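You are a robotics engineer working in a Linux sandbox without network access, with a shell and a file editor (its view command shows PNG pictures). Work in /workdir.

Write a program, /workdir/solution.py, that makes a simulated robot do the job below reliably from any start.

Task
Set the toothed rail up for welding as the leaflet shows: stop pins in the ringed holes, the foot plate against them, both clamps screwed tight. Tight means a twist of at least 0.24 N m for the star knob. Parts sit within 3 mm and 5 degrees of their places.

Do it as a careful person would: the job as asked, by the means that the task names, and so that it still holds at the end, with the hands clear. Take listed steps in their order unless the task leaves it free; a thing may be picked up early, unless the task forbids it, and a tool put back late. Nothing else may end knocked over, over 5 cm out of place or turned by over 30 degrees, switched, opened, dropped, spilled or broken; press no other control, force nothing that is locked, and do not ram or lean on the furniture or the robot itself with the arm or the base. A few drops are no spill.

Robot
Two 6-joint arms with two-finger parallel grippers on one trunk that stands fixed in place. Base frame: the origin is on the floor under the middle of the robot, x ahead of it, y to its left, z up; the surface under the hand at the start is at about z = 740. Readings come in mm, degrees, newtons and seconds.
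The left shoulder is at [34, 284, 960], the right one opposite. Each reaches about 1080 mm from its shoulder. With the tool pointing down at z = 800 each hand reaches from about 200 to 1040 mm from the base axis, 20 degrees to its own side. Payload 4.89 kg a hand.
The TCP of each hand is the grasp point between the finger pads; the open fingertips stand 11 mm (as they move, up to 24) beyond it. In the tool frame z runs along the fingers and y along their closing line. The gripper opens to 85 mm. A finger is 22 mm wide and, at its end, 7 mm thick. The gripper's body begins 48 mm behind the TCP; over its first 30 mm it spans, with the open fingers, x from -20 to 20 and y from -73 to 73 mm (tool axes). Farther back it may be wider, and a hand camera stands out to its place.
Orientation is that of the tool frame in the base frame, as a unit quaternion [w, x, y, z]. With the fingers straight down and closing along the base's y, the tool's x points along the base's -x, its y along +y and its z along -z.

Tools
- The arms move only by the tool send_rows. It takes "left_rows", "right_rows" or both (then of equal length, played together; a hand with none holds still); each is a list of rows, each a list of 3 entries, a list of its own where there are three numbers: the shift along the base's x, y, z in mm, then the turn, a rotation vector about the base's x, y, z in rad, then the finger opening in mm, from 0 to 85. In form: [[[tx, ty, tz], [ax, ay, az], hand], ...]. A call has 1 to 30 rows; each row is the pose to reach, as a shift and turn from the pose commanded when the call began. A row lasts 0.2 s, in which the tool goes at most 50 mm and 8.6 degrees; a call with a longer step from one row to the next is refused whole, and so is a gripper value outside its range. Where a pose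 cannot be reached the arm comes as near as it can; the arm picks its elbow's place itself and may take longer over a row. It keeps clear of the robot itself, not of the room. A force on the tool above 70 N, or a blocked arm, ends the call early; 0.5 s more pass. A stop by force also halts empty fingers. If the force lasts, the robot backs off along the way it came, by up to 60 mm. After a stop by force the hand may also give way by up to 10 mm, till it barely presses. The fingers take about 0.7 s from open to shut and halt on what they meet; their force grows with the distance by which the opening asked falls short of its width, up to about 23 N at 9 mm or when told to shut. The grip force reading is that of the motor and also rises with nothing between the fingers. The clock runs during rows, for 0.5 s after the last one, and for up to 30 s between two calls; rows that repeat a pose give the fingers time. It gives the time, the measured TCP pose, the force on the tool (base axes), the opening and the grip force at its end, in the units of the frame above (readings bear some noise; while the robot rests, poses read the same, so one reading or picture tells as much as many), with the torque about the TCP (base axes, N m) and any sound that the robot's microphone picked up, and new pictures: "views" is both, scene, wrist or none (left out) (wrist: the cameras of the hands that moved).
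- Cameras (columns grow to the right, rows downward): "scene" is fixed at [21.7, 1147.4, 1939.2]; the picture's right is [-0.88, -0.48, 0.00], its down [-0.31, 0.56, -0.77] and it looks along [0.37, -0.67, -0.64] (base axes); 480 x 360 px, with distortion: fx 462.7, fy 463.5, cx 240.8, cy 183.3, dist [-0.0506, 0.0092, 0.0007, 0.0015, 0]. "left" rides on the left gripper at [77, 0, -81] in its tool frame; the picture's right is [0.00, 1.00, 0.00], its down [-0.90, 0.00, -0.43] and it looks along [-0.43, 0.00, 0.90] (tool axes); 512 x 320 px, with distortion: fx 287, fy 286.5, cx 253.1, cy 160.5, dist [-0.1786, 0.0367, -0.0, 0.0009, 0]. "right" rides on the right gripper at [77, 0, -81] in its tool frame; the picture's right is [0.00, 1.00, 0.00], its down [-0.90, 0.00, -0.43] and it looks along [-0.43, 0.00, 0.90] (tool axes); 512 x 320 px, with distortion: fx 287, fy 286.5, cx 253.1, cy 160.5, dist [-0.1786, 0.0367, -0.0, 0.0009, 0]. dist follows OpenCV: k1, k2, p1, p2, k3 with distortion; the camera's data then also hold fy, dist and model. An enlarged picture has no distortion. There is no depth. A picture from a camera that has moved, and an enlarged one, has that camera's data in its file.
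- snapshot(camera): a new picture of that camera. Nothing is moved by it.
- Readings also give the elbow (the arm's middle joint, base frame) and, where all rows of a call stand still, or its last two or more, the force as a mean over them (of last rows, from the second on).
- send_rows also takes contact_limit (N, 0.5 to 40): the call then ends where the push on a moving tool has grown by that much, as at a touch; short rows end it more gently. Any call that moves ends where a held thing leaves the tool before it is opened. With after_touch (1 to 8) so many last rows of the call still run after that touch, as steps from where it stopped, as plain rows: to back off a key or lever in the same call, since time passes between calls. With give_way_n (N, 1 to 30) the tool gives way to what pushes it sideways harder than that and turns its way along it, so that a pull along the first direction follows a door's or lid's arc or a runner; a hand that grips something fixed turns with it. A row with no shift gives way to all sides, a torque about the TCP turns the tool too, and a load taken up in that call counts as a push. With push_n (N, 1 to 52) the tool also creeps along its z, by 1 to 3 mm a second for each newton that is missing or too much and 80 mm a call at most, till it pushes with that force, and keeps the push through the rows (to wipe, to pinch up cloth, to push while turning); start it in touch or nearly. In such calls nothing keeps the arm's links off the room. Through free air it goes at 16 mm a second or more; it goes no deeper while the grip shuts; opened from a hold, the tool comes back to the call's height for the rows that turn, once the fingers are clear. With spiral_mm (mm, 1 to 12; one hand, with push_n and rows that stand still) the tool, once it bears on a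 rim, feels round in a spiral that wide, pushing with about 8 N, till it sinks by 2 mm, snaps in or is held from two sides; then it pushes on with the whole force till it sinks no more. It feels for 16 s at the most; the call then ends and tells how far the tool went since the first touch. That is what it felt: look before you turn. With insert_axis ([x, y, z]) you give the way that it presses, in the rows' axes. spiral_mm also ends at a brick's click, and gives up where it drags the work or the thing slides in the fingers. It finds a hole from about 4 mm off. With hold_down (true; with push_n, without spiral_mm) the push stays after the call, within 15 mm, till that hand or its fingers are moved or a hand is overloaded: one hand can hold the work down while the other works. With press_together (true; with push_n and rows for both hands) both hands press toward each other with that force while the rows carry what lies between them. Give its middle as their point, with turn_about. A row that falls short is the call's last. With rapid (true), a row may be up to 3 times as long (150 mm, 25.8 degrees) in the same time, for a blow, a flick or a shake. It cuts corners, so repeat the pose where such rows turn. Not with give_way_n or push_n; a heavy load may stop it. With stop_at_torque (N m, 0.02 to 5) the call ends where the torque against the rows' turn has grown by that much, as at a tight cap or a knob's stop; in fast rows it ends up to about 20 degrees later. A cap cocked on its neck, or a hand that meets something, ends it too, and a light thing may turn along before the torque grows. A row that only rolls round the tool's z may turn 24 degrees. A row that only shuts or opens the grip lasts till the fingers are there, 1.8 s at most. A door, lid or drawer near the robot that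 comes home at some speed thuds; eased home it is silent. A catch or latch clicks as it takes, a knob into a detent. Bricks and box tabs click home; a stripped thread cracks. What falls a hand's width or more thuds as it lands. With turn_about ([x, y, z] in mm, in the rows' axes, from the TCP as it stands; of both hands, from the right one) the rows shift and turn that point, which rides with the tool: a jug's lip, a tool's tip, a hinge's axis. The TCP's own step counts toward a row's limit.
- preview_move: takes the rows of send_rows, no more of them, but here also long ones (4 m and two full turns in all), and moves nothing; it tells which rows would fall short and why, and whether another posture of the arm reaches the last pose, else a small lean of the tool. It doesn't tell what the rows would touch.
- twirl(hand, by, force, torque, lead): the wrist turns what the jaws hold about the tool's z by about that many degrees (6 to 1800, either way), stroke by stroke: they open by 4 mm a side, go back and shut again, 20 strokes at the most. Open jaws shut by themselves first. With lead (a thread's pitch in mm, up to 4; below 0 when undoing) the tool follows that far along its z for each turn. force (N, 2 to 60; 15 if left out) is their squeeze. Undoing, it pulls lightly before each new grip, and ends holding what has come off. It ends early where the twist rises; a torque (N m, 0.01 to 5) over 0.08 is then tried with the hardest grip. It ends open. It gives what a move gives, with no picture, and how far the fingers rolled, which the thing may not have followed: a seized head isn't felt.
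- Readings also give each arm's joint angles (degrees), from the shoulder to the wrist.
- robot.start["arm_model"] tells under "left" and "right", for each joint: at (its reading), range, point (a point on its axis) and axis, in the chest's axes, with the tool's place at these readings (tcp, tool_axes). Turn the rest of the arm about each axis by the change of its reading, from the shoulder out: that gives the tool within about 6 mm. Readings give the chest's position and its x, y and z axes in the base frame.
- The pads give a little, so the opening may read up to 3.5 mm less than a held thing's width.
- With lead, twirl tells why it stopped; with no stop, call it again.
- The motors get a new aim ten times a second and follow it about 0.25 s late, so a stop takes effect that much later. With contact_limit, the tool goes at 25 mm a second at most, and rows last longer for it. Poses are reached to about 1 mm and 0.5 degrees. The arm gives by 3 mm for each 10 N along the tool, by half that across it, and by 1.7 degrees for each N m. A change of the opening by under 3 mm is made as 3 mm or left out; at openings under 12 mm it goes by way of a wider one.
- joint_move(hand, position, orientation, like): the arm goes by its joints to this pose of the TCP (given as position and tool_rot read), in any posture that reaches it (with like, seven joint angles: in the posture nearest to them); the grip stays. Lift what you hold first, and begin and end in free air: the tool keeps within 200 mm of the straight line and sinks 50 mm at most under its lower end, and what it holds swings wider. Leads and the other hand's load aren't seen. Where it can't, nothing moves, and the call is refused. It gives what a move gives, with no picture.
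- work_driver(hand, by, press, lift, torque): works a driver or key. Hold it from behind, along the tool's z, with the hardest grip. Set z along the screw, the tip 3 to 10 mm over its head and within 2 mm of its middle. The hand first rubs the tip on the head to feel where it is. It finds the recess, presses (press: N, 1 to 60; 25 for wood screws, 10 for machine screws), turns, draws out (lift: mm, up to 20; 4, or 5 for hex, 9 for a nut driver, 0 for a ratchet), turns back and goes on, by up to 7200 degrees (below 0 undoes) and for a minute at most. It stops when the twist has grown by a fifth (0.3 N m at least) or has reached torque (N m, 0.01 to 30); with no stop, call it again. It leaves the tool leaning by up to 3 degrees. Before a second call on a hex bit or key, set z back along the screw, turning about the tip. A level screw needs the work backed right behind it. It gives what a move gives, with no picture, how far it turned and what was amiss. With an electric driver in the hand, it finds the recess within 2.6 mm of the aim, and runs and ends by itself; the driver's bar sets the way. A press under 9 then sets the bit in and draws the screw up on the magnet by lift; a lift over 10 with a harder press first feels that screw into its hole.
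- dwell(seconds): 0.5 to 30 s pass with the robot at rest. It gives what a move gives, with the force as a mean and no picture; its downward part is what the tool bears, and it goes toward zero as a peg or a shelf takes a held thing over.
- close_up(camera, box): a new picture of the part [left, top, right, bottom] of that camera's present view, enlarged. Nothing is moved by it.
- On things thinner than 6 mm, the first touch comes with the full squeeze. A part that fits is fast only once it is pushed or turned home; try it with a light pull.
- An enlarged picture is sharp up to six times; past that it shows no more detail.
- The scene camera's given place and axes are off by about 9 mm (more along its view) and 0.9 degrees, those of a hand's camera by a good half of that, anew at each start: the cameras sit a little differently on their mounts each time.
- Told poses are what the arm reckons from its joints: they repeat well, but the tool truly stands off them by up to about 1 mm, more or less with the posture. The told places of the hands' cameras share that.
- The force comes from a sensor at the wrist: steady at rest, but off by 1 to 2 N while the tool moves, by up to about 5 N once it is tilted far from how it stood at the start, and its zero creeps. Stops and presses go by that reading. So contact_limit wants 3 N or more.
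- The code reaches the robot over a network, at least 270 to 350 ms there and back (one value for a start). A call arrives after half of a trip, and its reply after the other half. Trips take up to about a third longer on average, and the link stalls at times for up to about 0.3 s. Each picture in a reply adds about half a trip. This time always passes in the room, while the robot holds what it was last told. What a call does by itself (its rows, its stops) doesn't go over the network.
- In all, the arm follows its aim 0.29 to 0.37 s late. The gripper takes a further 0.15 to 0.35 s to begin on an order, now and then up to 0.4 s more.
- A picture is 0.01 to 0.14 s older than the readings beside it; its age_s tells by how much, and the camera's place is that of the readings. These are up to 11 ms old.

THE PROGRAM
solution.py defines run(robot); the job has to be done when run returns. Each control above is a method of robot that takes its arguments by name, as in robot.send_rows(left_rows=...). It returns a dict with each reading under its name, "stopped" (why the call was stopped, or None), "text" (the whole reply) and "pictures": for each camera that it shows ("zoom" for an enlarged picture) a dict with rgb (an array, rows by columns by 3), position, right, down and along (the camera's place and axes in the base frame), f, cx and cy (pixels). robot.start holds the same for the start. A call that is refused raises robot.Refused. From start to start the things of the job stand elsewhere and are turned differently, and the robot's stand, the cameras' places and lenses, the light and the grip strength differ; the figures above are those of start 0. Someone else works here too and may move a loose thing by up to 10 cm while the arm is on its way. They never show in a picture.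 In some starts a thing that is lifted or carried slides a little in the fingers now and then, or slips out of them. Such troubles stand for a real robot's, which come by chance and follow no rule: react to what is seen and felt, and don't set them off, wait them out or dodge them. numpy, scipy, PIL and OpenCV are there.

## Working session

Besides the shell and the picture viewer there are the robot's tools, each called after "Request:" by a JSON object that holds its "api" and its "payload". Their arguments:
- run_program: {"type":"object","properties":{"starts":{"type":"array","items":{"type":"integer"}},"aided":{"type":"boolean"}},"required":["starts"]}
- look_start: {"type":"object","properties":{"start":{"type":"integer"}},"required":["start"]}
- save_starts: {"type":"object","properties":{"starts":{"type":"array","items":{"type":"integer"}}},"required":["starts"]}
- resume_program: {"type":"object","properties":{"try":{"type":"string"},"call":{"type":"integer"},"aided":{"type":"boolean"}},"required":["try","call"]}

Start 0 reads:
clock: 0.0
left_position: [525.2, 196.2, 1111.9]
left_tool_rot: [0.0, -0.001, 1.0, 0.0]
left_contact_force: [0.0, 0.0, 0.0]
left_wrist_torque: [0.0, 0.0, 0.0]
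left_gripper_width: 85.2
left_gripper_force: 0.0
left_joint angles: [10.7, 1.1, 0.0, 93.5, 94.6, 90.0, 10.7]
left_elbow: [66.0, 411.9, 1384.9]
right_position: [648.7, -336.5, 1006.2]
right_tool_rot: [0.0, -0.001, 1.0, 0.0]
right_contact_force: [0.0, 0.0, 0.0]
right_wrist_torque: [0.0, 0.0, 0.0]
right_gripper_width: 85.2
right_gripper_force: 0.1
right_joint angles: [-5.0, 14.6, 0.0, 93.7, 108.3, 90.0, -5.0]
right_elbow: [167.0, -422.0, 1370.9]
chest position: [-0.1, 0.0, 960.0]
chest axes: [[1.0, 0.0004, 0.0], [-0.0004, 1.0, 0.0], [0.0, 0.0, 1.0]]
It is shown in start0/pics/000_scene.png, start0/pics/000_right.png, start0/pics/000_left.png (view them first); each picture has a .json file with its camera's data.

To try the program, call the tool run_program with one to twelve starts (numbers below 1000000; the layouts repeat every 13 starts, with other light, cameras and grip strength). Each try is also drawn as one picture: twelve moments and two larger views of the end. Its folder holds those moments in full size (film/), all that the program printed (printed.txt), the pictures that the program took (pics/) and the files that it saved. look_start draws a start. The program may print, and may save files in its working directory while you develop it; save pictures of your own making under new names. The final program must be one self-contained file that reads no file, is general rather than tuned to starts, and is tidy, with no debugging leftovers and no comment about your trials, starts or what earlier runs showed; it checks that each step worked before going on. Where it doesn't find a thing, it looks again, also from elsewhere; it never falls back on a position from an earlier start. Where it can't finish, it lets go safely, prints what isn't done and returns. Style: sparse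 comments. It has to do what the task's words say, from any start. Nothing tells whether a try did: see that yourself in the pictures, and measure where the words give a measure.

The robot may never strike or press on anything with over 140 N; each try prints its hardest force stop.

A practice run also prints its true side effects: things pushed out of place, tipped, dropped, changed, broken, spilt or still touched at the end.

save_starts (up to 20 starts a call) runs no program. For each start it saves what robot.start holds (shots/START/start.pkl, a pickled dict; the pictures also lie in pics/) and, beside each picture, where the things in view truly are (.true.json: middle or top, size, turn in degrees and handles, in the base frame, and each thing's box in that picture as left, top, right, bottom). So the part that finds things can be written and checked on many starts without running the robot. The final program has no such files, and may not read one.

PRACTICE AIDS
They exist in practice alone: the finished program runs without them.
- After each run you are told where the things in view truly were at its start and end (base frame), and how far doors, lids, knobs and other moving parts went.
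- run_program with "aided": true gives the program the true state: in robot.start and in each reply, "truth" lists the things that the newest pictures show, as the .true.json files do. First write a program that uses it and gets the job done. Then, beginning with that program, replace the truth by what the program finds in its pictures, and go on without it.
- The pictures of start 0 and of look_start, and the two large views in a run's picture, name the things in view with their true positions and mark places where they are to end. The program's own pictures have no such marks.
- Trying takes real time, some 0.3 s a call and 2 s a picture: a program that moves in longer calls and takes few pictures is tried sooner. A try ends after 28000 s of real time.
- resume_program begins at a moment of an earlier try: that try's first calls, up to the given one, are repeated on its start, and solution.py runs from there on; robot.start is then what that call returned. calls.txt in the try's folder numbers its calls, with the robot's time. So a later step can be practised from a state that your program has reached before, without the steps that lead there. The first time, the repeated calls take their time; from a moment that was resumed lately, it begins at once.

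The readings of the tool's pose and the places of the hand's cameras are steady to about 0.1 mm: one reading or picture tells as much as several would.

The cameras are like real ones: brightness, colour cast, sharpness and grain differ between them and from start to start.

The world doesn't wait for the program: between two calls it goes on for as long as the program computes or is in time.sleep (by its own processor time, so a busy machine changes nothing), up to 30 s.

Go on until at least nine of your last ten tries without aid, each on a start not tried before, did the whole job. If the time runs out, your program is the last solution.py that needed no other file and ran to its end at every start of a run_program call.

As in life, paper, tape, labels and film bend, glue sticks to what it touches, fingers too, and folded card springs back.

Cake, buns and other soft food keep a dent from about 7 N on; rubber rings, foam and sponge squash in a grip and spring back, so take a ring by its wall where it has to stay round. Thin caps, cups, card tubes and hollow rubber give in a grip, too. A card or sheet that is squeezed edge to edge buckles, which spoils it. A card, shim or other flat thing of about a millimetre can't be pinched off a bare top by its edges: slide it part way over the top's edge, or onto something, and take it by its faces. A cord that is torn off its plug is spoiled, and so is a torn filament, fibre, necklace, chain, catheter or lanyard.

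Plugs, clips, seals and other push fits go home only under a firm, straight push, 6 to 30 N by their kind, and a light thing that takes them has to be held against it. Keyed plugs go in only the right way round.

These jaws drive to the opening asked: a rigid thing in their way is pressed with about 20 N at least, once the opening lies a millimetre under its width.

```bash
cd /workdir; ls -laR . | head -50; cat start0/pics/*.json; nproc; free -g; python3 -c "import cv2, scipy, numpy; print(cv2.__version__, scipy.__version__, numpy.__version__)"
```

```text
.:
total 16
drwxr-xr-x  4 agent agent 4096 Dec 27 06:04 .
drwxr-xr-x 22 root  root  4096 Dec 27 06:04 ..
drwxr-xr-x  2 agent agent 4096 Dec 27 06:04 pics
drwxr-xr-x  3 agent agent 4096 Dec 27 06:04 start0

./pics:
total 8
drwxr-xr-x 2 agent agent 4096 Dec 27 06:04 .
drwxr-xr-x 4 agent agent 4096 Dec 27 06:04 ..

./start0:
total 12
drwxr-xr-x 3 agent agent 4096 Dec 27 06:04 .
drwxr-xr-x 4 agent agent 4096 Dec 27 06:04 ..
drwxr-xr-x 2 agent agent 4096 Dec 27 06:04 pics

./start0/pics:
total 796
drwxr-xr-x 2 agent agent   4096 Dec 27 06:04 .
drwxr-xr-x 3 agent agent   4096 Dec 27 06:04 ..
-rw-r--r-- 1 agent agent    271 Jan  1  1970 000_left.json
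-rw-r--r-- 1 agent agent 266299 Jan  1  1970 000_left.png
-rw-r--r-- 1 agent agent    270 Jan  1  1970 000_right.json
-rw-r--r-- 1 agent agent 244963 Jan  1  1970 000_right.png
-rw-r--r-- 1 agent agent    274 Jan  1  1970 000_scene.json
-rw-r--r-- 1 agent agent 274863 Jan  1  1970 000_scene.png
{"position": [448.3, 197.2, 1193.4], "right": [0.0011, 1.0, -0.0006], "down": [0.9025, -0.0008, 0.4308], "along": [0.4308, -0.0011, -0.9025], "f": 287.0, "cx": 253.1, "cy": 160.5, "fy": 286.5, "dist": [-0.1786, 0.0367, -0.0, 0.0009, 0], "model": "radial", "age_s": 0.029}{"position": [570.9, -337.6, 1087.9], "right": [0.001, 1.0, -0.0006], "down": [0.9028, -0.0006, 0.4301], "along": [0.4301, -0.001, -0.9028], "f": 287.0, "cx": 253.1, "cy": 160.5, "fy": 286.5, "dist": [-0.1786, 0.0367, -0.0, 0.0009, 0], "model": "radial", "age_s": 0.046}{"position": [21.7, 1147.4, 1939.2], "right": [-0.8754, -0.4833, 0.0], "down": [-0.3087, 0.5592, -0.7694], "along": [0.3719, -0.6736, -0.6387], "f": 462.7, "cx": 240.8, "cy": 183.3, "fy": 463.5, "dist": [-0.0506, 0.0092, 0.0007, 0.0015, 0], "model": "radial", "age_s": 0.06}2
               total        used        free      shared  buff/cache   available
Mem:               3           0           3           0           0           3
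Swap:              0           0           0
4.12.0 1.16.1 2.3.5
```

View /workdir/start0/pics/000_scene.png

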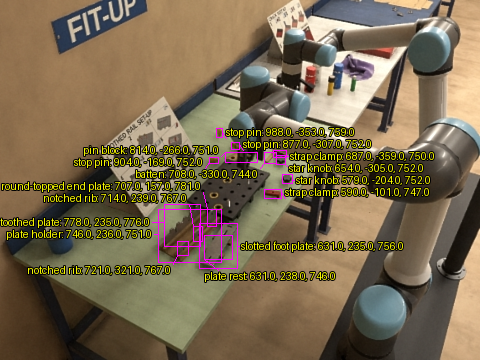

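View /workdir/start0/pics/000_right.png

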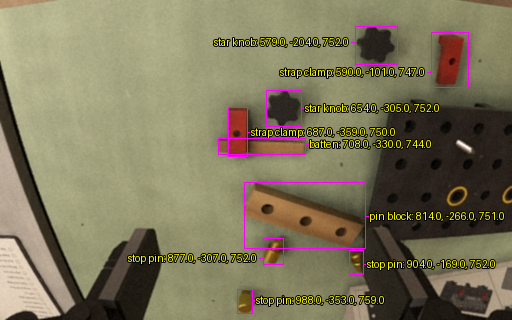

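View /workdir/start0/pics/000_left.png

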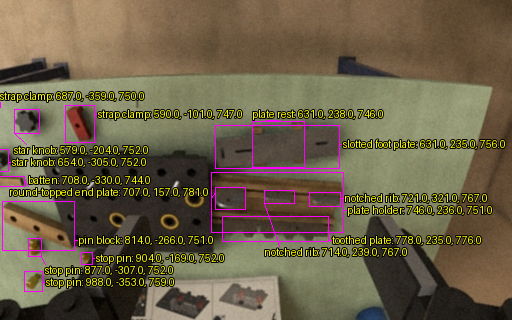

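Request:
{"api": "save_starts", "payload": {"starts": [0,1,2,3,4,5,6,7,8,9,10,11,12]}}

```text
shots/0: start.pkl, pics/000_scene.true.json, pics/000_right.true.json, pics/000_left.true.json
shots/1: start.pkl, pics/000_scene.true.json, pics/000_right.true.json, pics/000_left.true.json
shots/2: start.pkl, pics/000_scene.true.json, pics/000_right.true.json, pics/000_left.true.json
shots/3: start.pkl, pics/000_scene.true.json, pics/000_right.true.json, pics/000_left.true.json
shots/4: start.pkl, pics/000_scene.true.json, pics/000_right.true.json, pics/000_left.true.json
shots/5: start.pkl, pics/000_scene.true.json, pics/000_right.true.json, pics/000_left.true.json
shots/6: start.pkl, pics/000_scene.true.json, pics/000_right.true.json, pics/000_left.true.json
shots/7: start.pkl, pics/000_scene.true.json, pics/000_right.true.json, pics/000_left.true.json
shots/8: start.pkl, pics/000_scene.true.json, pics/000_right.true.json, pics/000_left.true.json
shots/9: start.pkl, pics/000_scene.true.json, pics/000_right.true.json, pics/000_left.true.json
shots/10: start.pkl, pics/000_scene.true.json, pics/000_right.true.json, pics/000_left.true.json
shots/11: start.pkl, pics/000_scene.true.json, pics/000_right.true.json, pics/000_left.true.json
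shots/12: start.pkl, pics/000_scene.true.json, pics/000_right.true.json, pics/000_left.true.json
```

```bash
cd /workdir; ls -R shots | head -40; cat shots/0/pics/*left*.true.json
```

```text
shots:
0
1
10
11
12
2
3
4
5
6
7
8
9

shots/0:
pics
start.pkl

shots/0/pics:
000_left.json
000_left.png
000_left.true.json
000_right.json
000_right.png
000_right.true.json
000_scene.json
000_scene.png
000_scene.true.json

shots/1:
pics
start.pkl

shots/1/pics:
000_left.json
000_left.png
000_left.true.json
000_right.json
000_right.png
{"time_s": 0.0, "things": [{"name": "stop pin", "centre": [904.0, -169.0, 752.0], "size": [24.0, 24.0, 38.0], "yaw": -58.0, "tilt": 90, "foot_top_z": [738.0, 766.0], "box": [81, 252, 92, 264]}, {"name": "stop pin", "centre": [877.0, -307.0, 752.0], "size": [24.0, 24.0, 38.0], "yaw": -109.0, "tilt": 90, "foot_top_z": [738.0, 766.0], "box": [28, 238, 41, 256]}, {"name": "stop pin", "centre": [988.0, -353.0, 759.0], "size": [24.0, 24.0, 38.0], "yaw": -92.0, "tilt": 0, "foot_top_z": [740.0, 778.0], "box": [24, 271, 42, 291]}, {"name": "slotted foot plate", "centre": [631.0, 235.0, 756.0], "size": [200.0, 50.0, 8.0], "yaw": -84.0, "tilt": 0, "foot_top_z": [752.0, 760.0], "box": [215, 125, 339, 168]}, {"name": "toothed plate", "centre": [778.0, 235.0, 776.0], "size": [187.0, 5.0, 61.0], "yaw": -95.0, "tilt": 0, "foot_top_z": [746.0, 807.0], "box": [222, 216, 328, 241]}, {"name": "notched rib", "centre": [721.0, 321.0, 767.0], "size": [48.0, 5.0, 42.0], "yaw": -95.0, "tilt": 0, "foot_top_z": [746.0, 788.0], "box": [309, 192, 340, 206]}, {"name": "notched rib", "centre": [714.0, 239.0, 767.0], "size": [48.0, 5.0, 42.0], "yaw": -95.0, "tilt": 0, "foot_top_z": [746.0, 788.0], "box": [264, 190, 294, 203]}, {"name": "round-topped end plate", "centre": [707.0, 157.0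, 781.0], "size": [48.0, 5.0, 71.0], "yaw": -95.0, "tilt": 0, "foot_top_z": [746.0, 817.0], "box": [215, 187, 245, 209]}, {"name": "strap clamp", "centre": [590.0, -101.0, 747.0], "size": [22.0, 58.0, 20.0], "yaw": -83.0, "tilt": 9, "foot_top_z": [732.0, 761.0], "box": [65, 105, 94, 142]}, {"name": "strap clamp", "centre": [687.0, -359.0, 750.0], "size": [22.0, 58.0, 20.0], "yaw": -92.0, "tilt": 0, "foot_top_z": [740.0, 760.0], "box": [-16, 158, -5, 187]}, {"name": "star knob", "centre": [579.0, -204.0, 752.0], "size": [35.0, 35.0, 25.0], "yaw": 53.0, "tilt": 0, "foot_top_z": [740.0, 765.0], "box": [14, 109, 39, 133]}, {"name": "star knob", "centre": [654.0, -305.0, 752.0], "size": [35.0, 35.0, 25.0], "yaw": -37.0, "tilt": 0, "foot_top_z": [740.0, 765.0], "box": [-14, 149, 8, 171]}, {"name": "batten", "centre": [708.0, -330.0, 744.0], "size": [110.0, 16.0, 8.0], "yaw": -92.0, "tilt": 0, "foot_top_z": [740.0, 748.0], "box": [-9, 176, 24, 186]}, {"name": "pin block", "centre": [814.0, -266.0, 751.0], "size": [170.0, 44.0, 22.0], "yaw": -111.0, "tilt": 0, "foot_top_z": [740.0, 762.0], "box": [2, 201, 74, 250]}, {"name": "plate rest", "centre": [631.0, 238.0, 746.0], "size": [81.0, 70.0, 12.0], "yaw": -84.0, "tilt": 0, "foot_top_z": [740.0, 752.0], "box": [252, 121, 304, 167]}, {"name": "plate holder", "centre": [746.0, 236.0, 751.0], "size": [230.0, 100.0, 22.0], "yaw": -95.0, "tilt": 0, "foot_top_z": [740.0, 762.0], "box": [211, 172, 343, 232]}]}
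```

```bash
cd /workdir; cat > /tmp/mont.py <<'E'
import pickle, numpy as np, cv2
for g,ss in enumerate([range(0,4),range(4,8),range(8,13)]):
    rows=[]
    for s in ss:
        d=pickle.load(open(f'shots/{s}/start.pkl','rb'))
        ims=[]
        for c in ['scene','right','left']:
            im=d['pictures'][c]['rgb']
            p=np.zeros((360,im.shape[1],3),np.uint8); p[:im.shape[0]]=im
            ims.append(p)
        r=np.hstack(ims)[:,:,::-1].copy()
        cv2.putText(r,str(s),(5,25),0,1,(0,0,255),2)
        rows.append(r)
    cv2.imwrite(f'/tmp/m{g}.png',np.vstack(rows))
d=pickle.load(open(f'shots/0/start.pkl','rb'))
for k,v in d.items():
    if k!='pictures': print(k,v)
print({k:(v if k!='rgb' else v.shape) for k,v in d['pictures']['left'].items()})
E
python3 /tmp/mont.py
```

```text
stopped None
text clock: 0.0
left_position: [525.2, 196.2, 1111.9]
left_tool_rot: [0.0, -0.001, 1.0, 0.0]
left_contact_force: [0.0, 0.0, 0.0]
left_wrist_torque: [0.0, 0.0, 0.0]
left_gripper_width: 85.2
left_gripper_force: 0.0
left_joint angles: [10.7, 1.1, 0.0, 93.5, 94.6, 90.0, 10.7]
left_elbow: [66.0, 411.9, 1384.9]
right_position: [648.7, -336.5, 1006.2]
right_tool_rot: [0.0, -0.001, 1.0, 0.0]
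right_contact_force: [0.0, 0.0, 0.0]
right_wrist_torque: [0.0, 0.0, 0.0]
right_gripper_width: 85.2
right_gripper_force: 0.1
right_joint angles: [-5.0, 14.6, 0.0, 93.7, 108.3, 90.0, -5.0]
right_elbow: [167.0, -422.0, 1370.9]
chest position: [-0.1, 0.0, 960.0]
chest axes: [[1.0, 0.0004, 0.0], [-0.0004, 1.0, 0.0], [0.0, 0.0, 1.0]]
clock 0.0
left_position [525.2, 196.2, 1111.9]
left_tool_rot [0.0, -0.001, 1.0, 0.0]
left_contact_force [0.0, 0.0, 0.0]
left_wrist_torque [0.0, 0.0, 0.0]
left_gripper_width 85.2
left_gripper_force 0.0
left_joint angles [10.7, 1.1, 0.0, 93.5, 94.6, 90.0, 10.7]
left_elbow [66.0, 411.9, 1384.9]
right_position [648.7, -336.5, 1006.2]
right_tool_rot [0.0, -0.001, 1.0, 0.0]
right_contact_force [0.0, 0.0, 0.0]
right_wrist_torque [0.0, 0.0, 0.0]
right_gripper_width 85.2
right_gripper_force 0.1
right_joint angles [-5.0, 14.6, 0.0, 93.7, 108.3, 90.0, -5.0]
right_elbow [167.0, -422.0, 1370.9]
chest position [-0.1, 0.0, 960.0]
chest axes [[1.0, 0.0004, 0.0], [-0.0004, 1.0, 0.0], [0.0, 0.0, 1.0]]
arm_model {'left': {'at': [10.68, 1.06, 0.0, 93.48, 94.59, 90.01, 10.71], 'range': [[-170.0, 170.0], [-95.0, 112.0], [0.0, 0.0], [2.0, 164.0], [-66.0, 273.0], [-170.0, 170.0], [-175.0, 175.0]], 'point': [[60.0, 420.0, 0.0], [34.4, 284.4, 0.0], [34.4, 284.4, 0.0], [66.5, 411.7, 424.9], [450.5, 339.2, 393.9], [426.9, 214.4, 393.9], [525.3, 195.9, 293.9]], 'axis': [[0.0, 0.0, -1.0], [0.1854, 0.9827, 0.0], [0.0, 0.0, 0.0], [0.1854, 0.9827, 0.0], [-0.1854, -0.9827, 0.0], [0.9827, -0.1854, 0.0007], [-0.0008, 0.0, 1.0]], 'slides': [False, False, False, False, False, False, False], 'tcp': [525.4, 195.9, 151.9], 'tool_axes': [[-1.0, -0.0005, -0.0008], [-0.0005, 1.0, 0.0], [0.0008, 0.0, -1.0]]}, 'right': {'at': [-4.97, 14.58, 0.0, 93.72, 108.31, 90.01, -5.01], 'range': [[-170.0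, 170.0], [-95.0, 112.0], [0.0, 0.0], [2.0, 164.0], [-66.0, 273.0], [-170.0, 170.0], [-175.0, 175.0]], 'point': [[60.0, -420.0, 0.0], [72.0, -282.5, 0.0], [72.0, -282.5, 0.0], [167.2, -422.3, 411.3], [538.0, -454.5, 288.2], [549.0, -328.0, 288.2], [648.6, -336.7, 188.2]], 'axis': [[0.0, 0.0, 1.0], [0.0866, 0.9962, 0.0], [0.0, 0.0, 0.0], [0.0866, 0.9962, 0.0], [-0.0866, -0.9962, 0.0], [-0.9962, 0.0866, -0.0001], [0.0, -0.0002, -1.0]], 'slides': [False, False, False, False, False, False, False], 'tcp': [648.6, -336.7, 46.1], 'tool_axes': [[-1.0, -0.0008, 0.0], [-0.0008, 1.0, -0.0002], [0.0, -0.0002, -1.0]]}}
{'position': array([ 448.3,  197.2, 1193.4]), 'right': array([ 1.1e-03,  1.0e+00, -6.0e-04]), 'down': array([ 9.025e-01, -8.000e-04,  4.308e-01]), 'along': array([ 0.4308, -0.0011, -0.9025]), 'f': 287.0, 'cx': 253.1, 'cy': 160.5, 'fy': 286.5, 'dist': array([-0.1786,  0.0367, -0.    ,  0.0009,  0.    ]), 'model': 'radial', 'age_s': 0.029, 'rgb': (320, 512, 3)}
```

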